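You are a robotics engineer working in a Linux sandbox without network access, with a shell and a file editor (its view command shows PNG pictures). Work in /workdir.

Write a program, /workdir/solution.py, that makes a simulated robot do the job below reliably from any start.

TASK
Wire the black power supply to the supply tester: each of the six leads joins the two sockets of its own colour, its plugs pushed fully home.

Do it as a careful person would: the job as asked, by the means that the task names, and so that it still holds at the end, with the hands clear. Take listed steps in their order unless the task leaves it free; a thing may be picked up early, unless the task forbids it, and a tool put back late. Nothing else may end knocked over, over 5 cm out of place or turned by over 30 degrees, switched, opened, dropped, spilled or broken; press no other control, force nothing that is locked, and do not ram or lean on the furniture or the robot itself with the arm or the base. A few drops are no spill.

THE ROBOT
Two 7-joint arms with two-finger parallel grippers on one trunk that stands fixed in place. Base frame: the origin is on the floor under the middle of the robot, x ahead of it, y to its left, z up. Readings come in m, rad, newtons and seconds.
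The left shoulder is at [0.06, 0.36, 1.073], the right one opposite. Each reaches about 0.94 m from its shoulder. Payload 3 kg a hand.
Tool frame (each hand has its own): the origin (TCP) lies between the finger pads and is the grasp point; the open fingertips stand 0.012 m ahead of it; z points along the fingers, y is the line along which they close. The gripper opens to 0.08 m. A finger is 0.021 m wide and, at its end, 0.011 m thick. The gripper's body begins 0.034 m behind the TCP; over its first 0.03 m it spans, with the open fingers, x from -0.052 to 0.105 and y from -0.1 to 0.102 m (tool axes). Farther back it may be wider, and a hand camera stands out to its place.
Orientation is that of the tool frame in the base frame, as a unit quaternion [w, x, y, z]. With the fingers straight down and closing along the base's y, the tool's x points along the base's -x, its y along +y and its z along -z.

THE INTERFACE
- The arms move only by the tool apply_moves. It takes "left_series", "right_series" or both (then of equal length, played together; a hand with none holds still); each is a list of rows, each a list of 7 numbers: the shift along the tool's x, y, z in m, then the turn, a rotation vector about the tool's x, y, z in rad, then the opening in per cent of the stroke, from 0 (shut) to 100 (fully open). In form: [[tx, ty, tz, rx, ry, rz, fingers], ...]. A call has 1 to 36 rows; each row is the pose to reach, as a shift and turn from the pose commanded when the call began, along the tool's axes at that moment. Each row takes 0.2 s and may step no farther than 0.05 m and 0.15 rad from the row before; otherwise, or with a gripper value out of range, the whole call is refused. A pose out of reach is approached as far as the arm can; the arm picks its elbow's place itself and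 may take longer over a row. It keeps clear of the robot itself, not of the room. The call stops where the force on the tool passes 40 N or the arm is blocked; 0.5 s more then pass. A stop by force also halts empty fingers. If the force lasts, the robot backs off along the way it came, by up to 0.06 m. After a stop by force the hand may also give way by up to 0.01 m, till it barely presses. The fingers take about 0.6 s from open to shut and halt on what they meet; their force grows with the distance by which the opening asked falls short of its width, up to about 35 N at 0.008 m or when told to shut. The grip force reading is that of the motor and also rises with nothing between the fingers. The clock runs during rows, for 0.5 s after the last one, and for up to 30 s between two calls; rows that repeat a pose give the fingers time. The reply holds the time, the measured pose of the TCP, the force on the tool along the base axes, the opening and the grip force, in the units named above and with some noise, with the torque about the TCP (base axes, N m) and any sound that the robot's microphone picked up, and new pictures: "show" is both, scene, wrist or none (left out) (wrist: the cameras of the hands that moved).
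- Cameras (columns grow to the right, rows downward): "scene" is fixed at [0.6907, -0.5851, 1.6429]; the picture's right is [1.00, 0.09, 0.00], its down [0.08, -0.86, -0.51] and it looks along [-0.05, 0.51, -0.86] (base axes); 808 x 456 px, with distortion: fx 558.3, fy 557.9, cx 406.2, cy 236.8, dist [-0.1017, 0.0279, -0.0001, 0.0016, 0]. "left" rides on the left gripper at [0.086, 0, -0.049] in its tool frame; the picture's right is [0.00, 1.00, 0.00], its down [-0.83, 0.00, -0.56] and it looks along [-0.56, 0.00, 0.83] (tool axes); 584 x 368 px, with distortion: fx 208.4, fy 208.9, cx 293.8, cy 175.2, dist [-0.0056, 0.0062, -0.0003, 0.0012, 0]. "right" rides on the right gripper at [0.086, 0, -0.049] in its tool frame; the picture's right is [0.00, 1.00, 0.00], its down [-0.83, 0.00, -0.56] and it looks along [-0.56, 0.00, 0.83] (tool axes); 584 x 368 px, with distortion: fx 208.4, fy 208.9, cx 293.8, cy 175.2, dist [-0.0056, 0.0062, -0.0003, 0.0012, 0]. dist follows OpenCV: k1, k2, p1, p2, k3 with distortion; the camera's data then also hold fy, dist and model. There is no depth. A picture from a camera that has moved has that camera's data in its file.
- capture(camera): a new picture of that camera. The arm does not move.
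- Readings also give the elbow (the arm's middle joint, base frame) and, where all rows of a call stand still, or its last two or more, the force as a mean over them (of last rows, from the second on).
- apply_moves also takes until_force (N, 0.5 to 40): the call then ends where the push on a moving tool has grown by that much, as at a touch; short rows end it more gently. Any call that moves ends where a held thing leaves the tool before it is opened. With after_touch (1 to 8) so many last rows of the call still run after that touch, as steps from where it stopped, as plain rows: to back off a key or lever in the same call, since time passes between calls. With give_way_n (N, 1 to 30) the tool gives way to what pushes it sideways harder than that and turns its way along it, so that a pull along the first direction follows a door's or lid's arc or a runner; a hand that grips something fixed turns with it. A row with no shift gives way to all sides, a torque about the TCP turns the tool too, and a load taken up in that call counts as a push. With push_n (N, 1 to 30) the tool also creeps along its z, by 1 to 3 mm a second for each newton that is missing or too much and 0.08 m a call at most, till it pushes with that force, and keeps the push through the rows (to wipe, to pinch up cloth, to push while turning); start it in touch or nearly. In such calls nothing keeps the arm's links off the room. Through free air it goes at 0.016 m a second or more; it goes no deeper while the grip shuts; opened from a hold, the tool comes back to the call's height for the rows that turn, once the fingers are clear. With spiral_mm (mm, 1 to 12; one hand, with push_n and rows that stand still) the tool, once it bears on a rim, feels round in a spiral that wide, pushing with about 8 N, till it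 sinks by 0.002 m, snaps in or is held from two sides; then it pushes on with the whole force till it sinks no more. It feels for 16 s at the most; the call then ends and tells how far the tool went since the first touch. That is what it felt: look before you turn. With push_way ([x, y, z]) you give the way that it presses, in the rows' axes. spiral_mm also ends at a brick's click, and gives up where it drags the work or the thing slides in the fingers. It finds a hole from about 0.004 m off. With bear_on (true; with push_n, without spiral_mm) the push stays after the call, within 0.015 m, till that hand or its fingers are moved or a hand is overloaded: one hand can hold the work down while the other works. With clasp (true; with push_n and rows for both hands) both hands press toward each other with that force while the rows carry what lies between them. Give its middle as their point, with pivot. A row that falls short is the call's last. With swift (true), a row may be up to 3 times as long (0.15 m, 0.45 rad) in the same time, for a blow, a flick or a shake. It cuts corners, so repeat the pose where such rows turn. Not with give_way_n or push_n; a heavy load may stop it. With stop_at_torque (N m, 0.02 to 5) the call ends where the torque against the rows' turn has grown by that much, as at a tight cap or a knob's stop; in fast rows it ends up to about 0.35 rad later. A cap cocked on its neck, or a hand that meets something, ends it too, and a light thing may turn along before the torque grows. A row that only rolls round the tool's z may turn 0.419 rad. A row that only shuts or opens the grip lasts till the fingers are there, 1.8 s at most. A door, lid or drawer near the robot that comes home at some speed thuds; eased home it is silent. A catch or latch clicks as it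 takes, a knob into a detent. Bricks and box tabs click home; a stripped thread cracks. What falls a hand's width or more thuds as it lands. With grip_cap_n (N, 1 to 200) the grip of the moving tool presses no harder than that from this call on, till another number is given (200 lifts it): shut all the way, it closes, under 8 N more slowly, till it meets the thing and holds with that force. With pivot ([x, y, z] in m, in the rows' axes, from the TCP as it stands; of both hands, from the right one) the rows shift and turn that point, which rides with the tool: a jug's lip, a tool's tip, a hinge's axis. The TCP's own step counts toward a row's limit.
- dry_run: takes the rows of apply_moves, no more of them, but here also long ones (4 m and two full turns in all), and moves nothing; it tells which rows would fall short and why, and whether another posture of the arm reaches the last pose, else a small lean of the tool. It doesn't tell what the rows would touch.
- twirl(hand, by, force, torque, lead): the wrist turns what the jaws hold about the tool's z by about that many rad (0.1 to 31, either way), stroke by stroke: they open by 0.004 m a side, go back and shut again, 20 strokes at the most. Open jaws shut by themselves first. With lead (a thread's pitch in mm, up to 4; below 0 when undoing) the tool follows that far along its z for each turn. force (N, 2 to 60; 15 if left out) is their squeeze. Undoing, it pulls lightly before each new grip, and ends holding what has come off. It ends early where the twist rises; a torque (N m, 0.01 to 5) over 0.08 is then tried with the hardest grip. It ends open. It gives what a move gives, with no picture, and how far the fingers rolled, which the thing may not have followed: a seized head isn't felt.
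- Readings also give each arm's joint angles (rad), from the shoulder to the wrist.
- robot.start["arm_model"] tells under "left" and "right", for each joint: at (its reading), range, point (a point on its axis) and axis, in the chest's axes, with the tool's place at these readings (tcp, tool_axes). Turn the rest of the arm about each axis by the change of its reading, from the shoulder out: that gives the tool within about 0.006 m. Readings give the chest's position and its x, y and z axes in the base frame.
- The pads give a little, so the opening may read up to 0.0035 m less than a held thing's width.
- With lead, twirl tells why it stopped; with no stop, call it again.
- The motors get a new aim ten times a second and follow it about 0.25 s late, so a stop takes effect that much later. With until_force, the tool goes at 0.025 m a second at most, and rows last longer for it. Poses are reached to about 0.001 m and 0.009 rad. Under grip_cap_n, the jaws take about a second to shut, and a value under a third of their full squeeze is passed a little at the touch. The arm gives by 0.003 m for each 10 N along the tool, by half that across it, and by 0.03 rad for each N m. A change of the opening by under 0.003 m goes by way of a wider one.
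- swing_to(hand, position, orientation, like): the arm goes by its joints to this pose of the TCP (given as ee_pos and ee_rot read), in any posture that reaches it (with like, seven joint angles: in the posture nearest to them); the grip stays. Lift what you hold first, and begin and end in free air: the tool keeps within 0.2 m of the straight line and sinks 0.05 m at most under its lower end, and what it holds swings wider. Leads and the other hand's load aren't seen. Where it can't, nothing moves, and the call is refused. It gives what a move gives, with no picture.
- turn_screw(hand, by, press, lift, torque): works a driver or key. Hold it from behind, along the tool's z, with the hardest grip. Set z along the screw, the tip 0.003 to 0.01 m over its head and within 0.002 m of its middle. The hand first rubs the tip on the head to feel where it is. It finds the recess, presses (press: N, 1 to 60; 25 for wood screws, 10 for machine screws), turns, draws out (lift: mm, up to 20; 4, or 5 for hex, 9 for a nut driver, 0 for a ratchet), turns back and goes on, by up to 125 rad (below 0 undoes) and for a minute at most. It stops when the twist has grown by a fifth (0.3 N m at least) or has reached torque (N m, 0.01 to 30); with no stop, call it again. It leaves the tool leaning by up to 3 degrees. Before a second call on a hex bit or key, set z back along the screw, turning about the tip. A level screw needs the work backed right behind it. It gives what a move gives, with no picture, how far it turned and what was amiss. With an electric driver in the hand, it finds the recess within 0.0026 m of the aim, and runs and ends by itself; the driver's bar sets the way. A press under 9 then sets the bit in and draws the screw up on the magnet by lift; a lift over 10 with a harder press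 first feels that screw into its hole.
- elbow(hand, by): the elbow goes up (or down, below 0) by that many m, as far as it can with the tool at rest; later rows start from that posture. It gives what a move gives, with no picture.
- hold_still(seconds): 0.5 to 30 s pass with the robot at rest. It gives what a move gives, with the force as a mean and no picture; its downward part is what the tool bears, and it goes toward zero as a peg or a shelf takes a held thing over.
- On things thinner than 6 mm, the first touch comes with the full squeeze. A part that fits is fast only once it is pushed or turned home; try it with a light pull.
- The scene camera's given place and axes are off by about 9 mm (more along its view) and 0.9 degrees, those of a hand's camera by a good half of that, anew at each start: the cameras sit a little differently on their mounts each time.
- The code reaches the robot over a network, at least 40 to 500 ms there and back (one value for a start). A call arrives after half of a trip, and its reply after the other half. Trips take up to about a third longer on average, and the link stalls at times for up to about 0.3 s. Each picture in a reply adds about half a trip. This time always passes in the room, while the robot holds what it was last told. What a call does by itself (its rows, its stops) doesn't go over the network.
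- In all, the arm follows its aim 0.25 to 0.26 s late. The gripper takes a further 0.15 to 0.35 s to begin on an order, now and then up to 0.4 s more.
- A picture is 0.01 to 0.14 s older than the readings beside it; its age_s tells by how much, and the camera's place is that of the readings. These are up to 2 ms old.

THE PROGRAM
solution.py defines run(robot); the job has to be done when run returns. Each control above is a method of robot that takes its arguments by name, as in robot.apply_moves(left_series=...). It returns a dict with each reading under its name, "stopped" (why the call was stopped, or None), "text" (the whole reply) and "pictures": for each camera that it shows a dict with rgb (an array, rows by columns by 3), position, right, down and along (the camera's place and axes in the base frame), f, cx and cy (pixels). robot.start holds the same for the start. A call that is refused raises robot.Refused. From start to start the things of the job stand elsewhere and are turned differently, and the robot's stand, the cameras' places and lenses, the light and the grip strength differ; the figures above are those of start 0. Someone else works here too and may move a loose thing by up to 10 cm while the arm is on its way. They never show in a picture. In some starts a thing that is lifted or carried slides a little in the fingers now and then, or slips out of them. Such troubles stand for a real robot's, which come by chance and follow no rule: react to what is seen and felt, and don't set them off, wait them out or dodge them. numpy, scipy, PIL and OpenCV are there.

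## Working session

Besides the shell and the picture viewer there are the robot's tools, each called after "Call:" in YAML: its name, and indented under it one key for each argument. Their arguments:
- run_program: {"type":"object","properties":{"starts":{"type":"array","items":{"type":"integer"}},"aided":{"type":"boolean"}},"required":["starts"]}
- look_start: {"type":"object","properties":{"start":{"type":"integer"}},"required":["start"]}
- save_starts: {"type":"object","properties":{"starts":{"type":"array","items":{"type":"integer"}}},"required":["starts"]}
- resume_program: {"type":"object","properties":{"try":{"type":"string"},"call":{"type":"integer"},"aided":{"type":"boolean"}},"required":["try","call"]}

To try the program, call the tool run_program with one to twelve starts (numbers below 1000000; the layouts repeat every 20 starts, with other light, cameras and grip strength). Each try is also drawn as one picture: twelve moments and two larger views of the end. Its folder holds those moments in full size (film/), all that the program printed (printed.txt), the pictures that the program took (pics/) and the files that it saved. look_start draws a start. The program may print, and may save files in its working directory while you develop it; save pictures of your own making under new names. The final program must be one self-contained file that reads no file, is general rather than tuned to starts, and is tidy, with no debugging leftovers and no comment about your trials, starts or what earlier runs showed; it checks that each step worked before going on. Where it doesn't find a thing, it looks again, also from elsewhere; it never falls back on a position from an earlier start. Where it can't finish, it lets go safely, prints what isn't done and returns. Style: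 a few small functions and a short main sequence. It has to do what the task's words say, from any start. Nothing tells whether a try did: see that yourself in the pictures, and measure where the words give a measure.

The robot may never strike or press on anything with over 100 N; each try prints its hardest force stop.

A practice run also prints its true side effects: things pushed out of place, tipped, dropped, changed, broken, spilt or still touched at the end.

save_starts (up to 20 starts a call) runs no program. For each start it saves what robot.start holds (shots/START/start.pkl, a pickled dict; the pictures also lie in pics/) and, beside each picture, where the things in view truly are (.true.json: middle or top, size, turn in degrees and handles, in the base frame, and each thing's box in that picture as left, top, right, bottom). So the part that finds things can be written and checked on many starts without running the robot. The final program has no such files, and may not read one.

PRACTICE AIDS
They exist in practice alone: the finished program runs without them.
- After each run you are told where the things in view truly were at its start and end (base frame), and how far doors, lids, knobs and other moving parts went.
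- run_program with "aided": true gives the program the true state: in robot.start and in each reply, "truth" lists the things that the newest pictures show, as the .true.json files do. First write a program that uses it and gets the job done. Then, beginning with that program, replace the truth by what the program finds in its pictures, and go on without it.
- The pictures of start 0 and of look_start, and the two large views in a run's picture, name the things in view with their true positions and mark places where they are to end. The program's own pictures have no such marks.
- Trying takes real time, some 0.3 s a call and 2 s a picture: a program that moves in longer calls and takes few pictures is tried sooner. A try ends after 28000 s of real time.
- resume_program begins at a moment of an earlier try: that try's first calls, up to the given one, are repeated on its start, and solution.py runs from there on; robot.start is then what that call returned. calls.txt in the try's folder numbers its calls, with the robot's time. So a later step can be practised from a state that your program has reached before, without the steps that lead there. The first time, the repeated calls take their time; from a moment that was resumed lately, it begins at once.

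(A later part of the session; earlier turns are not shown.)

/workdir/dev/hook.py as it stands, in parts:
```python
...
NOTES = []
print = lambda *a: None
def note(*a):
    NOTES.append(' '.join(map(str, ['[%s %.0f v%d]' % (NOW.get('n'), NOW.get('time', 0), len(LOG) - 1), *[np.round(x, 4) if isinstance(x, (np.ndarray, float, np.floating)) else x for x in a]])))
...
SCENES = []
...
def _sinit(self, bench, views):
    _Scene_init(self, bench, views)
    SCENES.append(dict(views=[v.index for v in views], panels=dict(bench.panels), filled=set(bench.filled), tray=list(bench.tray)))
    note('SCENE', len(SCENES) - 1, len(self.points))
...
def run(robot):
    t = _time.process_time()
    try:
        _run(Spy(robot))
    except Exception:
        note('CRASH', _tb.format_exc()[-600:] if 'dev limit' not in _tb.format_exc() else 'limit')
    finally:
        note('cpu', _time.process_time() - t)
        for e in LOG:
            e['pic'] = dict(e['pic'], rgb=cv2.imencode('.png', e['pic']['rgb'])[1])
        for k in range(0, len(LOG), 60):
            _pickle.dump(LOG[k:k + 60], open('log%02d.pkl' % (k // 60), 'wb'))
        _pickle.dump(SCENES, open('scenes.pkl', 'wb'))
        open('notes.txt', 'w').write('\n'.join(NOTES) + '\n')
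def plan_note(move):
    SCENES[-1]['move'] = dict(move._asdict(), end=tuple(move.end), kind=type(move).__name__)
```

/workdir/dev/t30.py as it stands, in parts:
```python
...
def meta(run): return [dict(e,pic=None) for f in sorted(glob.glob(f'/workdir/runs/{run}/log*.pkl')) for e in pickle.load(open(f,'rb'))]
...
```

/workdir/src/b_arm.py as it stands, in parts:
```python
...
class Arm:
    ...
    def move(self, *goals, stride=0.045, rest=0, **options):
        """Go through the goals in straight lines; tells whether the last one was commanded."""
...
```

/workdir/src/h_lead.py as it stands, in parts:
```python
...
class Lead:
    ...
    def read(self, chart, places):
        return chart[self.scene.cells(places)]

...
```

Call:
run_program:
  starts: [20,24,25,26,30,32,33,34,35,36,37,39]
  aided: true

```text
start 20: the program crashed; ended at 2314 s after 1014 calls; force stops 3, the hardest at 44 N; side effects: none; picture: runs/020_start20/film.png
truly, at the start (base frame, m): white lead middle [0.411, 0.011, 0.744]; white plug middle [0.492, 0.112, 0.747], turned -54.0 degrees; white plug middle [0.533, 0.056, 0.747], turned -54.0 degrees; red lead middle [0.492, -0.114, 0.745]; red plug middle [0.549, -0.003, 0.747], turned -36.0 degrees; red plug middle [0.57, -0.021, 0.748], turned -29.0 degrees; blue lead middle [0.533, -0.125, 0.745]; blue plug middle [0.636, -0.053, 0.747], turned -64.0 degrees; blue plug middle [0.648, -0.089, 0.747], turned -61.0 degrees; purple lead middle [0.671, -0.201, 0.743]; purple plug middle [0.725, -0.088, 0.747], turned -36.0 degrees; purple plug middle [0.763, -0.116, 0.747], turned -36.0 degrees; yellow lead middle [0.739, -0.285, 0.743]; yellow plug middle [0.789, -0.171, 0.747], turned -34.0 degrees;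 yellow plug middle [0.826, -0.195, 0.747], turned -34.0 degrees; green lead middle [0.817, -0.351, 0.743]
truly, at the end (base frame, m): white lead middle [0.552, -0.022, 0.755]; white plug middle [0.57, 0.126, 0.766], turned -42.0 degrees; white plug middle [0.698, -0.001, 0.775], turned -45.0 degrees; red lead middle [0.631, -0.074, 0.781]; red plug middle [0.602, 0.095, 0.806], turned -44.0 degrees; red plug middle [0.798, -0.1, 0.776], turned -45.0 degrees; blue lead middle [0.594, -0.057, 0.759]; blue plug middle [0.611, 0.087, 0.766], turned -43.0 degrees; blue plug middle [0.738, -0.041, 0.776], turned -46.0 degrees; purple lead middle [0.684, -0.109, 0.773]; purple plug middle [0.636, 0.062, 0.806], turned -44.0 degrees; purple plug middle [0.858, -0.16, 0.776], turned -45.0 degrees; yellow lead middle [0.612, -0.027, 0.785]; yellow plug middle [0.768, -0.07, 0.776], turned -46.0 degrees; yellow plug middle [0.569, 0.129, 0.806], turned -45.0 degrees; green lead middle [0.663, -0.106, 0.759]
Traceback (most recent call last):
  File "solution.py", line 1887, in run
    _pickle.dump(SCENES, open('scenes.pkl', 'wb'))
    ~~~~~~~~~~~~^^^^^^^^^^^^^^^^^^^^^^^^^^^^^^^^^^
_pickle.PicklingError: Can't pickle <class '<run_path>.Grip'>: import of module '<run_path>' failed

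start 24: the program crashed; ended at 2403 s after 988 calls; force stops 0; side effects: none; picture: runs/020_start24/film.png
truly, at the start (base frame, m): white lead middle [0.352, -0.055, 0.744]; white plug middle [0.432, 0.048, 0.747], turned -53.0 degrees; white plug middle [0.473, -0.008, 0.747], turned -53.0 degrees; red lead middle [0.416, -0.181, 0.743]; red plug middle [0.504, -0.091, 0.747], turned -55.0 degrees; red plug middle [0.531, -0.13, 0.747], turned -55.0 degrees; blue lead middle [0.537, -0.21, 0.743]; blue plug middle [0.61, -0.111, 0.747], turned -46.0 degrees; blue plug middle [0.638, -0.139, 0.747], turned -46.0 degrees; purple lead middle [0.606, -0.306, 0.743]; purple plug middle [0.651, -0.189, 0.747], turned -32.0 degrees; purple plug middle [0.692, -0.215, 0.747], turned -32.0 degrees; yellow lead middle [0.803, -0.344, 0.75]; yellow plug middle [0.855, -0.234, 0.748], turned -32.0 degrees; yellow plug middle [0.892, -0.257, 0.747], turned -32.0 degrees; green lead middle [0.756, -0.416, 0.743]
truly, at the end (base frame, m): white lead middle [0.467, -0.081, 0.755]; white plug middle [0.488, 0.067, 0.766], turned -42.0 degrees; white plug middle [0.611, -0.057, 0.775], turned -47.0 degrees; red lead middle [0.548, -0.136, 0.791]; red plug middle [0.52, 0.036, 0.806], turned -45.0 degrees; red plug middle [0.708, -0.16, 0.776], turned -47.0 degrees; blue lead middle [0.508, -0.116, 0.757]; blue plug middle [0.529, 0.027, 0.766], turned -44.0 degrees; blue plug middle [0.65, -0.098, 0.776], turned -48.0 degrees; purple lead middle [0.595, -0.17, 0.773]; purple plug middle [0.554, 0.002, 0.806], turned -45.0 degrees; purple plug middle [0.765, -0.221, 0.776], turned -48.0 degrees; yellow lead middle [0.527, -0.086, 0.788]; yellow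 plug middle [0.679, -0.129, 0.776], turned -48.0 degrees; yellow plug middle [0.487, 0.07, 0.806], turned -44.0 degrees; green lead middle [0.569, -0.16, 0.759]
Traceback (most recent call last):
  File "solution.py", line 1887, in run
    _pickle.dump(SCENES, open('scenes.pkl', 'wb'))
    ~~~~~~~~~~~~^^^^^^^^^^^^^^^^^^^^^^^^^^^^^^^^^^
_pickle.PicklingError: Can't pickle <class '<run_path>.Grip'>: import of module '<run_path>' failed

start 25: the program crashed; ended at 2102 s after 913 calls; force stops 0; side effects: none; picture: runs/020_start25/film.png
truly, at the start (base frame, m): white lead middle [0.365, -0.036, 0.744]; white plug middle [0.451, 0.062, 0.747], turned -57.0 degrees; white plug middle [0.489, 0.004, 0.747], turned -57.0 degrees; red lead middle [0.408, -0.164, 0.743]; red plug middle [0.5, -0.079, 0.747], turned -58.0 degrees; red plug middle [0.525, -0.119, 0.747], turned -58.0 degrees; blue lead middle [0.527, -0.223, 0.743]; blue plug middle [0.59, -0.117, 0.747], turned -40.0 degrees; blue plug middle [0.621, -0.142, 0.747], turned -40.0 degrees; purple lead middle [0.591, -0.288, 0.745]; purple plug middle [0.648, -0.173, 0.747], turned -36.0 degrees; purple plug middle [0.681, -0.207, 0.747], turned -36.0 degrees; yellow lead middle [0.61, -0.353, 0.745]; yellow plug middle [0.7, -0.273, 0.748], turned -59.0 degrees; yellow plug middle [0.726, -0.301, 0.747], turned -57.0 degrees; green lead middle [0.685, -0.466, 0.743]
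truly, at the end (base frame, m): white lead middle [0.47, -0.084, 0.756]; white plug middle [0.494, 0.062, 0.766], turned -44.0 degrees; white plug middle [0.618, -0.065, 0.776], turned -49.0 degrees; red lead middle [0.544, -0.138, 0.78]; red plug middle [0.526, 0.031, 0.806], turned -45.0 degrees; red plug middle [0.711, -0.171, 0.776], turned -49.0 degrees; blue lead middle [0.511, -0.121, 0.759]; blue plug middle [0.534, 0.022, 0.766], turned -44.0 degrees; blue plug middle [0.655, -0.107, 0.776], turned -51.0 degrees; purple lead middle [0.6, -0.176, 0.781]; purple plug middle [0.766, -0.235, 0.776], turned 131.0 degrees; purple plug middle [0.56, -0.003, 0.806], turned 135.0 degrees; yellow lead middle [0.53, -0.106, 0.786]; yellow plug middle [0.683, -0.139, 0.776], turned -51.0 degrees; yellow plug middle [0.492, 0.065, 0.806], turned -44.0 degrees; green lead middle [0.587, -0.159, 0.762]
Traceback (most recent call last):
  File "solution.py", line 1887, in run
    _pickle.dump(SCENES, open('scenes.pkl', 'wb'))
    ~~~~~~~~~~~~^^^^^^^^^^^^^^^^^^^^^^^^^^^^^^^^^^
_pickle.PicklingError: Can't pickle <class '<run_path>.Grip'>: import of module '<run_path>' failed

start 26: the program crashed; ended at 1964 s after 906 calls; force stops 0; side effects: none; picture: runs/020_start26/film.png
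truly, at the start (base frame, m): white lead middle [0.435, -0.02, 0.744]; white plug middle [0.475, 0.103, 0.747], turned -33.0 degrees; white plug middle [0.532, 0.065, 0.747], turned -33.0 degrees; red lead middle [0.51, -0.085, 0.745]; red plug middle [0.575, 0.025, 0.747], turned -38.0 degrees; red plug middle [0.599, -0.004, 0.747], turned -37.0 degrees; blue lead middle [0.532, -0.144, 0.745]; blue plug middle [0.627, -0.078, 0.748], turned -68.0 degrees; blue plug middle [0.648, -0.09, 0.747], turned -60.0 degrees; purple lead middle [0.638, -0.229, 0.743]; purple plug middle [0.695, -0.117, 0.747], turned -38.0 degrees; purple plug middle [0.732, -0.146, 0.747], turned -38.0 degrees; yellow lead middle [0.707, -0.297, 0.743]; yellow plug middle [0.765, -0.187, 0.747], turned -38.0 degrees; yellow plug middle [0.799, -0.214, 0.747], turned -38.0 degrees; green lead middle [0.796, -0.346, 0.743]
truly, at the end (base frame, m): white lead middle [0.543, -0.017, 0.755]; white plug middle [0.565, 0.133, 0.766], turned -45.0 degrees; white plug middle [0.69, -0.001, 0.775], turned -48.0 degrees; red lead middle [0.615, -0.07, 0.784]; red plug middle [0.597, 0.101, 0.806], turned -44.0 degrees; red plug middle [0.783, -0.106, 0.776], turned -52.0 degrees; blue lead middle [0.576, -0.037, 0.755]; blue plug middle [0.605, 0.093, 0.766], turned -46.0 degrees; blue plug middle [0.728, -0.043, 0.776], turned -49.0 degrees; purple lead middle [0.672, -0.111, 0.774]; purple plug middle [0.631, 0.067, 0.806], turned -44.0 degrees; purple plug middle [0.841, -0.168, 0.776], turned -49.0 degrees; yellow lead middle [0.601, -0.028, 0.785]; yellow plug middle [0.756, -0.075, 0.776], turned -49.0 degrees; yellow plug middle [0.563, 0.134, 0.806], turned -42.0 degrees; green lead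 middle [0.648, -0.103, 0.76]
Traceback (most recent call last):
  File "solution.py", line 1887, in run
    _pickle.dump(SCENES, open('scenes.pkl', 'wb'))
    ~~~~~~~~~~~~^^^^^^^^^^^^^^^^^^^^^^^^^^^^^^^^^^
_pickle.PicklingError: Can't pickle <class '<run_path>.Grip'>: import of module '<run_path>' failed

start 30: the program crashed; ended at 2135 s after 900 calls; force stops 1, the hardest at 40 N; side effects: none; picture: runs/020_start30/film.png
truly, at the start (base frame, m): white lead middle [0.392, -0.113, 0.744]; white plug middle [0.462, -0.004, 0.747], turned -48.0 degrees; white plug middle [0.508, -0.055, 0.747], turned -48.0 degrees; red lead middle [0.556, -0.186, 0.743]; red plug middle [0.569, -0.069, 0.747], turned -24.0 degrees; red plug middle [0.609, -0.068, 0.747], turned -15.0 degrees; blue lead middle [0.568, -0.255, 0.745]; blue plug middle [0.635, -0.149, 0.748], turned -42.0 degrees; blue plug middle [0.671, -0.187, 0.747], turned -45.0 degrees; purple lead middle [0.656, -0.271, 0.743]; purple plug middle [0.725, -0.166, 0.747], turned -44.0 degrees; purple plug middle [0.759, -0.199, 0.747], turned -44.0 degrees; yellow lead middle [0.635, -0.336, 0.745]; yellow plug middle [0.705, -0.233, 0.747], turned -45.0 degrees; yellow plug middle [0.737, -0.264, 0.747], turned -44.0 degrees; green lead middle [0.749, -0.371, 0.743]
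truly, at the end (base frame, m): white lead middle [0.55, -0.092, 0.754]; white plug middle [0.57, 0.056, 0.766], turned -44.0 degrees; white plug middle [0.7, -0.077, 0.775], turned -46.0 degrees; red lead middle [0.634, -0.134, 0.788]; red plug middle [0.8, -0.175, 0.776], turned -49.0 degrees; red plug middle [0.602, 0.025, 0.806], turned -45.0 degrees; blue lead middle [0.595, -0.129, 0.756]; blue plug middle [0.611, 0.016, 0.766], turned -43.0 degrees; blue plug middle [0.741, -0.117, 0.776], turned -47.0 degrees; purple lead middle [0.689, -0.181, 0.77]; purple plug middle [0.636, -0.009, 0.806], turned -44.0 degrees; purple plug middle [0.861, -0.235, 0.776], turned -46.0 degrees; yellow lead middle [0.612, -0.1, 0.787]; yellow plug middle [0.771, -0.146, 0.776], turned -46.0 degrees; yellow plug middle [0.569, 0.057, 0.806], turned -39.0 degrees; green lead middle [0.671, -0.181, 0.76]
Traceback (most recent call last):
  File "solution.py", line 1887, in run
    _pickle.dump(SCENES, open('scenes.pkl', 'wb'))
    ~~~~~~~~~~~~^^^^^^^^^^^^^^^^^^^^^^^^^^^^^^^^^^
_pickle.PicklingError: Can't pickle <class '<run_path>.Grip'>: import of module '<run_path>' failed

start 32: the program crashed; ended at 1684 s after 763 calls; force stops 0; side effects: none; picture: runs/020_start32/film.png
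truly, at the start (base frame, m): white lead middle [0.434, 0.042, 0.744]; white plug middle [0.509, 0.147, 0.747], turned -51.0 degrees; white plug middle [0.553, 0.094, 0.747], turned -51.0 degrees; red lead middle [0.527, -0.114, 0.743]; red plug middle [0.578, 0.0, 0.747], turned -35.0 degrees; red plug middle [0.617, -0.027, 0.747], turned -35.0 degrees; blue lead middle [0.594, -0.133, 0.743]; blue plug middle [0.666, -0.033, 0.747], turned -45.0 degrees; blue plug middle [0.694, -0.061, 0.747], turned -45.0 degrees; purple lead middle [0.694, -0.216, 0.743]; purple plug middle [0.723, -0.094, 0.747], turned -24.0 degrees; purple plug middle [0.766, -0.114, 0.747], turned -24.0 degrees; yellow lead middle [0.74, -0.276, 0.743]; yellow plug middle [0.79, -0.162, 0.747], turned -34.0 degrees; yellow plug middle [0.827, -0.187, 0.747], turned -34.0 degrees; green lead middle [0.78, -0.402, 0.743]
truly, at the end (base frame, m): white lead middle [0.547, -0.017, 0.755]; white plug middle [0.565, 0.133, 0.766], turned -44.0 degrees; white plug middle [0.694, 0.004, 0.775], turned -45.0 degrees; red lead middle [0.627, -0.068, 0.776]; red plug middle [0.597, 0.101, 0.806], turned -44.0 degrees; red plug middle [0.794, -0.096, 0.776], turned -45.0 degrees; blue lead middle [0.588, -0.052, 0.758]; blue plug middle [0.605, 0.093, 0.766], turned -44.0 degrees; blue plug middle [0.734, -0.036, 0.776], turned -48.0 degrees; purple lead middle [0.68, -0.103, 0.773]; purple plug middle [0.63, 0.067, 0.806], turned -44.0 degrees; purple plug middle [0.853, -0.155, 0.776], turned -45.0 degrees; yellow lead middle [0.611, -0.021, 0.785]; yellow plug middle [0.764, -0.066, 0.776], turned -46.0 degrees; yellow plug middle [0.563, 0.134, 0.806], turned -40.0 degrees; green lead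 middle [0.658, -0.1, 0.76]
Traceback (most recent call last):
  File "solution.py", line 1887, in run
    _pickle.dump(SCENES, open('scenes.pkl', 'wb'))
    ~~~~~~~~~~~~^^^^^^^^^^^^^^^^^^^^^^^^^^^^^^^^^^
_pickle.PicklingError: Can't pickle <class '<run_path>.Grip'>: import of module '<run_path>' failed

start 33: the program crashed; ended at 2601 s after 1233 calls; force stops 2, the hardest at 40 N; side effects: none; picture: runs/020_start33/film.png
truly, at the start (base frame, m): white lead middle [0.364, 0.126, 0.744]; white plug middle [0.288, 0.23, 0.747], turned 21.0 degrees; white plug middle [0.352, 0.255, 0.747], turned 21.0 degrees; red lead middle [0.41, 0.223, 0.743]; red plug middle [0.375, 0.346, 0.747], turned -5.0 degrees; red plug middle [0.422, 0.342, 0.747], turned -5.0 degrees; blue lead middle [0.514, 0.212, 0.743]; blue plug middle [0.473, 0.329, 0.747], turned 11.0 degrees; blue plug middle [0.512, 0.336, 0.747], turned 10.0 degrees; purple lead middle [0.587, 0.186, 0.743]; purple plug middle [0.581, 0.312, 0.747], turned -9.0 degrees; purple plug middle [0.628, 0.304, 0.747], turned -9.0 degrees; yellow lead middle [0.694, 0.179, 0.743]; yellow plug middle [0.673, 0.302, 0.747], turned -1.0 degrees; yellow plug middle [0.717, 0.301, 0.747], turned -1.0 degrees; green lead middle [0.833, 0.272, 0.743]
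truly, at the end (base frame, m): white lead middle [0.458, 0.234, 0.756]; white plug middle [0.356, 0.321, 0.765], turned 25.0 degrees; white plug middle [0.491, 0.379, 0.774], turned 0.0 degrees; red lead middle [0.433, 0.213, 0.743]; red plug middle [0.346, 0.306, 0.747], turned 16.0 degrees; red plug middle [0.421, 0.341, 0.747], turned 6.0 degrees; blue lead middle [0.506, 0.25, 0.763]; blue plug middle [0.408, 0.347, 0.767], turned 26.0 degrees; blue plug middle [0.547, 0.381, 0.776], turned -1.0 degrees; purple lead middle [0.549, 0.104, 0.743]; purple plug middle [0.517, 0.203, 0.747], turned -5.0 degrees; purple plug middle [0.527, 0.239, 0.747], turned 18.0 degrees; yellow lead middle [0.603, 0.116, 0.743]; yellow plug middle [0.552, 0.222, 0.747], turned 13.0 degrees; yellow plug middle [0.569, 0.239, 0.747], turned 22.0 degrees; green lead middle [0.57, 0.267, 0.765]
Traceback (most recent call last):
  File "solution.py", line 1887, in run
    _pickle.dump(SCENES, open('scenes.pkl', 'wb'))
    ~~~~~~~~~~~~^^^^^^^^^^^^^^^^^^^^^^^^^^^^^^^^^^
_pickle.PicklingError: Can't pickle <class '<run_path>.Grip'>: import of module '<run_path>' failed

start 34: the program crashed; ended at 1789 s after 745 calls; force stops 0; side effects: none; picture: runs/020_start34/film.png
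truly, at the start (base frame, m): white lead middle [0.37, -0.088, 0.744]; white plug middle [0.451, 0.013, 0.747], turned -54.0 degrees; white plug middle [0.492, -0.043, 0.747], turned -54.0 degrees; red lead middle [0.481, -0.253, 0.743]; red plug middle [0.523, -0.135, 0.747], turned -31.0 degrees; red plug middle [0.564, -0.159, 0.747], turned -31.0 degrees; blue lead middle [0.527, -0.204, 0.75]; blue plug middle [0.615, -0.124, 0.748], turned -54.0 degrees; blue plug middle [0.639, -0.156, 0.747], turned -54.0 degrees; purple lead middle [0.579, -0.309, 0.743]; purple plug middle [0.669, -0.221, 0.747], turned -57.0 degrees; purple plug middle [0.695, -0.261, 0.747], turned -57.0 degrees; yellow lead middle [0.697, -0.379, 0.743]; yellow plug middle [0.768, -0.276, 0.747], turned -45.0 degrees; yellow plug middle [0.799, -0.307, 0.747], turned -45.0 degrees; green lead middle [0.813, -0.428, 0.743]
truly, at the end (base frame, m): white lead middle [0.501, -0.114, 0.756]; white plug middle [0.523, 0.033, 0.766], turned -44.0 degrees; white plug middle [0.648, -0.093, 0.775], turned -46.0 degrees; red lead middle [0.585, -0.168, 0.775]; red plug middle [0.555, 0.001, 0.806], turned -45.0 degrees; red plug middle [0.748, -0.193, 0.776], turned -46.0 degrees; blue lead middle [0.545, -0.148, 0.759]; blue plug middle [0.564, -0.008, 0.766], turned -44.0 degrees; blue plug middle [0.689, -0.133, 0.776], turned -46.0 degrees; purple lead middle [0.635, -0.204, 0.772]; purple plug middle [0.589, -0.033, 0.806], turned -45.0 degrees; purple plug middle [0.806, -0.254, 0.776], turned -46.0 degrees; yellow lead middle [0.561, -0.137, 0.776]; yellow plug middle [0.718, -0.163, 0.776], turned -46.0 degrees; yellow plug middle [0.522, 0.035, 0.806], turned -44.0 degrees;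 green lead middle [0.63, -0.183, 0.766]
Traceback (most recent call last):
  File "solution.py", line 1887, in run
    _pickle.dump(SCENES, open('scenes.pkl', 'wb'))
    ~~~~~~~~~~~~^^^^^^^^^^^^^^^^^^^^^^^^^^^^^^^^^^
_pickle.PicklingError: Can't pickle <class '<run_path>.Grip'>: import of module '<run_path>' failed

start 35: the program crashed; ended at 1896 s after 799 calls; force stops 1, the hardest at 40 N; side effects: none; picture: runs/020_start35/film.png
truly, at the start (base frame, m): white lead middle [0.489, -0.023, 0.745]; white plug middle [0.497, 0.105, 0.747], turned -21.0 degrees; white plug middle [0.564, 0.084, 0.747], turned -19.0 degrees; red lead middle [0.47, -0.099, 0.744]; red plug middle [0.557, -0.008, 0.748], turned -55.0 degrees; red plug middle [0.589, -0.056, 0.747], turned -59.0 degrees; blue lead middle [0.594, -0.133, 0.743]; blue plug middle [0.666, -0.033, 0.747], turned -45.0 degrees; blue plug middle [0.694, -0.061, 0.747], turned -45.0 degrees; purple lead middle [0.633, -0.234, 0.743]; purple plug middle [0.688, -0.121, 0.747], turned -37.0 degrees; purple plug middle [0.726, -0.15, 0.747], turned -37.0 degrees; yellow lead middle [0.722, -0.249, 0.743]; yellow plug middle [0.814, -0.165, 0.747], turned -58.0 degrees; yellow plug middle [0.837, -0.202, 0.747], turned -58.0 degrees; green lead middle [0.813, -0.356, 0.743]
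truly, at the end (base frame, m): white lead middle [0.547, -0.017, 0.756]; white plug middle [0.565, 0.133, 0.766], turned -45.0 degrees; white plug middle [0.697, -0.001, 0.775], turned -47.0 degrees; red lead middle [0.637, -0.046, 0.783]; red plug middle [0.794, -0.103, 0.776], turned -48.0 degrees; red plug middle [0.597, 0.102, 0.806], turned -45.0 degrees; blue lead middle [0.601, -0.061, 0.755]; blue plug middle [0.605, 0.093, 0.766], turned -43.0 degrees; blue plug middle [0.736, -0.042, 0.776], turned -47.0 degrees; purple lead middle [0.679, -0.105, 0.773]; purple plug middle [0.631, 0.067, 0.806], turned -44.0 degrees; purple plug middle [0.852, -0.164, 0.776], turned -47.0 degrees; yellow lead middle [0.603, -0.033, 0.779]; yellow plug middle [0.765, -0.072, 0.776], turned -48.0 degrees; yellow plug middle [0.563, 0.135, 0.806], turned -44.0 degrees; green lead middle [0.674, -0.082, 0.772]
Traceback (most recent call last):
  File "solution.py", line 1887, in run
    _pickle.dump(SCENES, open('scenes.pkl', 'wb'))
    ~~~~~~~~~~~~^^^^^^^^^^^^^^^^^^^^^^^^^^^^^^^^^^
_pickle.PicklingError: Can't pickle <class '<run_path>.Grip'>: import of module '<run_path>' failed

start 36: the program crashed; ended at 2206 s after 867 calls; force stops 0; side effects: none; picture: runs/020_start36/film.png
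truly, at the start (base frame, m): white lead middle [0.396, 0.162, 0.744]; white plug middle [0.391, 0.292, 0.747], turned -13.0 degrees; white plug middle [0.458, 0.276, 0.747], turned -13.0 degrees; red lead middle [0.51, 0.223, 0.743]; red plug middle [0.474, 0.344, 0.747], turned -8.0 degrees; red plug middle [0.521, 0.337, 0.747], turned -8.0 degrees; blue lead middle [0.645, 0.205, 0.743]; blue plug middle [0.586, 0.313, 0.747], turned 20.0 degrees; blue plug middle [0.623, 0.326, 0.747], turned 20.0 degrees; purple lead middle [0.74, 0.223, 0.745]; purple plug middle [0.68, 0.331, 0.747], turned 17.0 degrees; purple plug middle [0.722, 0.347, 0.747], turned 19.0 degrees; yellow lead middle [0.797, 0.222, 0.744]; yellow plug middle [0.777, 0.344, 0.747], turned -1.0 degrees; yellow plug middle [0.817, 0.344, 0.747], turned 0.0 degrees; green lead middle [0.869, 0.206, 0.743]
truly, at the end (base frame, m): white lead middle [0.499, 0.269, 0.756]; white plug middle [0.411, 0.393, 0.766], turned 1.0 degrees; white plug middle [0.593, 0.382, 0.776], turned -1.0 degrees; red lead middle [0.606, 0.294, 0.776]; red plug middle [0.456, 0.393, 0.806], turned 0.0 degrees; red plug middle [0.734, 0.381, 0.776], turned -1.0 degrees; blue lead middle [0.553, 0.274, 0.758]; blue plug middle [0.469, 0.393, 0.766], turned 2.0 degrees; blue plug middle [0.649, 0.382, 0.776], turned -2.0 degrees; purple lead middle [0.721, 0.208, 0.745]; purple plug middle [0.611, 0.283, 0.747], turned 51.0 degrees; purple plug middle [0.644, 0.281, 0.76], turned 49.0 degrees; yellow lead middle [0.564, 0.297, 0.777]; yellow plug middle [0.692, 0.382, 0.776], turned 0.0 degrees; yellow plug middle [0.409, 0.393, 0.806], turned 5.0 degrees; green lead middle [0.63, 0.294, 0.765]
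Traceback (most recent call last):
  File "solution.py", line 1887, in run
    _pickle.dump(SCENES, open('scenes.pkl', 'wb'))
    ~~~~~~~~~~~~^^^^^^^^^^^^^^^^^^^^^^^^^^^^^^^^^^
_pickle.PicklingError: Can't pickle <class '<run_path>.Grip'>: import of module '<run_path>' failed

start 37: the program crashed; ended at 2066 s after 946 calls; force stops 0; side effects: none; picture: runs/020_start37/film.png
truly, at the start (base frame, m): white lead middle [0.313, -0.088, 0.744]; white plug middle [0.402, 0.006, 0.747], turned -59.0 degrees; white plug middle [0.438, -0.053, 0.747], turned -59.0 degrees; red lead middle [0.416, -0.208, 0.745]; red plug middle [0.49, -0.107, 0.747], turned -47.0 degrees; red plug middle [0.522, -0.142, 0.747], turned -48.0 degrees; blue lead middle [0.489, -0.171, 0.743]; blue plug middle [0.574, -0.08, 0.747], turned -52.0 degrees; blue plug middle [0.597, -0.112, 0.747], turned -52.0 degrees; purple lead middle [0.619, -0.289, 0.743]; purple plug middle [0.651, -0.167, 0.747], turned -26.0 degrees; purple plug middle [0.694, -0.188, 0.747], turned -26.0 degrees; yellow lead middle [0.644, -0.404, 0.745]; yellow plug middle [0.681, -0.283, 0.748], turned -28.0 degrees; yellow plug middle [0.718, -0.305, 0.748], turned -23.0 degrees; green lead middle [0.66, -0.412, 0.745]
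truly, at the end (base frame, m): white lead middle [0.475, -0.086, 0.754]; white plug middle [0.492, 0.064, 0.766], turned -43.0 degrees; white plug middle [0.623, -0.067, 0.775], turned -45.0 degrees; red lead middle [0.552, -0.137, 0.784]; red plug middle [0.524, 0.032, 0.806], turned -43.0 degrees; red plug middle [0.723, -0.166, 0.776], turned -45.0 degrees; blue lead middle [0.531, -0.134, 0.756]; blue plug middle [0.533, 0.022, 0.766], turned -38.0 degrees; blue plug middle [0.664, -0.107, 0.776], turned -46.0 degrees; purple lead middle [0.609, -0.175, 0.773]; purple plug middle [0.558, -0.003, 0.806], turned -41.0 degrees; purple plug middle [0.782, -0.226, 0.776], turned -46.0 degrees; yellow lead middle [0.536, -0.092, 0.785]; yellow plug middle [0.693, -0.137, 0.776], turned -46.0 degrees; yellow plug middle [0.49, 0.066, 0.806], turned -44.0 degrees; green lead middle [0.588, -0.172, 0.759]
Traceback (most recent call last):
  File "solution.py", line 1887, in run
    _pickle.dump(SCENES, open('scenes.pkl', 'wb'))
    ~~~~~~~~~~~~^^^^^^^^^^^^^^^^^^^^^^^^^^^^^^^^^^
_pickle.PicklingError: Can't pickle <class '<run_path>.Grip'>: import of module '<run_path>' failed

start 39: the program crashed; ended at 2536 s after 1074 calls; force stops 5, the hardest at 40 N; side effects: nas bar came off; nas lid came off; picture: runs/020_start39/film.png
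truly, at the start (base frame, m): white lead middle [0.314, -0.047, 0.744]; white plug middle [0.417, 0.032, 0.747], turned -68.0 degrees; white plug middle [0.443, -0.032, 0.747], turned -68.0 degrees; red lead middle [0.451, -0.164, 0.743]; red plug middle [0.512, -0.055, 0.747], turned -40.0 degrees; red plug middle [0.548, -0.085, 0.747], turned -40.0 degrees; blue lead middle [0.523, -0.204, 0.743]; blue plug middle [0.595, -0.104, 0.747], turned -45.0 degrees; blue plug middle [0.623, -0.132, 0.747], turned -45.0 degrees; purple lead middle [0.555, -0.262, 0.743]; purple plug middle [0.639, -0.169, 0.747], turned -53.0 degrees; purple plug middle [0.667, -0.207, 0.747], turned -53.0 degrees; yellow lead middle [0.698, -0.389, 0.743]; yellow plug middle [0.711, -0.265, 0.747], turned -16.0 degrees; yellow plug middle [0.753, -0.277, 0.747], turned -16.0 degrees; green lead middle [0.854, -0.397, 0.777]
truly, at the end (base frame, m): white lead middle [0.466, -0.08, 0.756]; white plug middle [0.494, 0.062, 0.766], turned -45.0 degrees; white plug middle [0.611, -0.057, 0.776], turned -49.0 degrees; red lead middle [0.543, -0.136, 0.771]; red plug middle [0.526, 0.031, 0.806], turned -45.0 degrees; red plug middle [0.704, -0.163, 0.776], turned -48.0 degrees; blue lead middle [0.511, -0.122, 0.756]; blue plug middle [0.534, 0.022, 0.766], turned -42.0 degrees; blue plug middle [0.648, -0.1, 0.776], turned -50.0 degrees; purple lead middle [0.592, -0.173, 0.768]; purple plug middle [0.56, -0.003, 0.806], turned -45.0 degrees; purple plug middle [0.76, -0.225, 0.776], turned -50.0 degrees; yellow lead middle [0.517, -0.101, 0.776]; yellow plug middle [0.676, -0.131, 0.776], turned -50.0 degrees; yellow plug middle [0.492, 0.065, 0.806], turned -44.0 degrees; green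 lead middle [0.59, -0.15, 0.775]
Traceback (most recent call last):
  File "solution.py", line 1887, in run
    _pickle.dump(SCENES, open('scenes.pkl', 'wb'))
    ~~~~~~~~~~~~^^^^^^^^^^^^^^^^^^^^^^^^^^^^^^^^^^
_pickle.PicklingError: Can't pickle <class '<run_path>.Grip'>: import of module '<run_path>' failed
```

```bash
cd /workdir; ls -la runs/020_start33 | head -20; head -c 1500 runs/020_start33/calls.txt; ls runs/020_start33/pics | head -5; ls runs/020_start33/pics | wc -l; cat runs/020_start33/printed.txt | head -5; df -h /workdir | tail -1
python - <<'E'
s=open('/workdir/dev/hook.py').read()
s=s.replace("""        _pickle.dump(SCENES, open('scenes.pkl', 'wb'))
        open('notes.txt', 'w').write('\\n'.join(NOTES) + '\\n')
""","""        _pickle.dump(SCENES, open('scenes.pkl', 'wb'))
""").replace("""        note('cpu', _time.process_time() - t)
""","""        note('cpu', _time.process_time() - t)
        open('notes.txt', 'w').write('\\n'.join(NOTES) + '\\n')
""").replace("dict(move._asdict(), end=tuple(move.end), kind=type(move).__name__)","dict({k: tuple(v) if isinstance(v, tuple) else v for k, v in move._asdict().items()}, kind=type(move).__name__)").replace("tray=list(bench.tray))","tray=list(bench.tray), mat=np.packbits(bench.mat))")
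open('/workdir/dev/hook.py','w').write(s)
E
```

```text
total 88928
drwxr-xr-x  4 agent agent     4096 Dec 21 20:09 .
drwxr-xr-x 61 agent agent     4096 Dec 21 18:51 ..
-rw-r--r--  1 agent agent    30371 Jan  1  1970 calls.txt
drwxr-xr-x  2 agent agent     4096 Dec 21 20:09 film
-rw-r--r--  1 agent agent  1512640 Jan  1  1970 film.png
-rw-r--r--  1 agent agent 17699963 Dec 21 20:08 log00.pkl
-rw-r--r--  1 agent agent 16903487 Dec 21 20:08 log01.pkl
-rw-r--r--  1 agent agent 17067885 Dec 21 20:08 log02.pkl
-rw-r--r--  1 agent agent 17025279 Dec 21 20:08 log03.pkl
-rw-r--r--  1 agent agent 17204964 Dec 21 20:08 log04.pkl
-rw-r--r--  1 agent agent  3460626 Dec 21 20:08 log05.pkl
drwxr-xr-x  2 agent agent    20480 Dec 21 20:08 pics
-rw-r--r--  1 agent agent      494 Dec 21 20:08 printed.txt
-rw-r--r--  1 agent agent        0 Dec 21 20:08 scenes.pkl
-rw-r--r--  1 agent agent   102764 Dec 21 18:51 solution.py
1 1.9 s apply_moves
2 5.0 s swing_to
3 6.7 s apply_moves
4 8.9 s swing_to
5 10.4 s apply_moves
6 11.3 s apply_moves
7 13.9 s apply_moves
8 14.8 s apply_moves
9 17.3 s apply_moves
10 18.2 s apply_moves
11 20.2 s apply_moves
12 21.1 s apply_moves
13 22.9 s apply_moves
14 23.8 s apply_moves
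15 40.7 s apply_moves
16 41.6 s apply_moves
17 42.5 s apply_moves
18 43.9 s apply_moves
19 44.8 s apply_moves
20 46.4 s apply_moves
21 47.4 s apply_moves
22 49.0 s apply_moves
23 49.9 s apply_moves
24 51.6 s apply_moves
25 52.5 s apply_moves
26 74.2 s apply_moves
27 75.2 s apply_moves
28 77.2 s apply_moves
29 80.8 s apply_moves
30 81.9 s apply_moves
31 83.0 s apply_moves
32 84.1 s apply_moves
33 86.4 s apply_moves
34 88.1 s apply_moves
35 91.7 s apply_moves
36 92.7 s apply_moves
37 94.4 s apply_moves
38 95.3 s apply_moves
39 97.0 s apply_moves
40 98.3 s apply_moves
41 102.6 s apply_moves
42 103.5 s apply_moves
43 104.4 s apply_moves
44 105.8 s apply_moves
45 106.8 s apply_moves
46 108.4 s apply_moves
47 109.3 s apply_moves
48 111.0 s apply_moves
49 111.9 s apply_moves
50 113.3 s apply_moves
51 114.2 s apply_moves
52 136.1 s apply_moves
53 137.0 s apply_moves
54 139.6 s apply_moves
55 143.2 s apply_moves
56 144.3 s apply_moves
57 145.4 s apply_moves
58 146.5 s apply_moves
59 148.8 s apply_moves
60 151.0 s apply_moves
61 158.3 s apply_moves
62 162.8 s apply_moves
63 163.7 s apply_moves
64 171.2 s apply_moves
65 172.1 s apply_moves
66 173.2 s apply_moves
67 174.3 s apply_moves
68 175.4 s apply_m000_left.json
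000_left.png
000_right.json
000_right.png
000_scene.json
626
Traceback (most recent call last):
/dev/vda        252G  3.8G   78G   5% /
```

```bash
cd /workdir/dev; python - <<'E'
from t30 import *
L=meta('020_start39'); print(collections.Counter(e['tag'] for e in L)); print([ (t['name']) for t in L[20]['truth']]); print([t for t in L[20]['truth'] if 'test' in t['name'] or 'supply' in t['name'] or 'nas' in t['name']])
E
```

```text
Counter({'wire>advance>survey>look': 205, 'run>inspect>survey>look': 20, 'wire>advance>haul>look': 13, 'advance>connect>pick>look': 12, 'advance>connect>plug_in>look': 12, 'survey>approach>calibrate>look': 5, 'haul>approach>calibrate>look': 5, '<module>>run>run>__init__': 3})
['white lead', 'white plug', 'white plug', 'red lead', 'red plug', 'red plug', 'blue lead', 'blue plug', 'blue plug', 'purple lead', 'purple plug', 'purple plug', 'yellow lead', 'yellow plug', 'yellow plug', 'green lead']
[]
```

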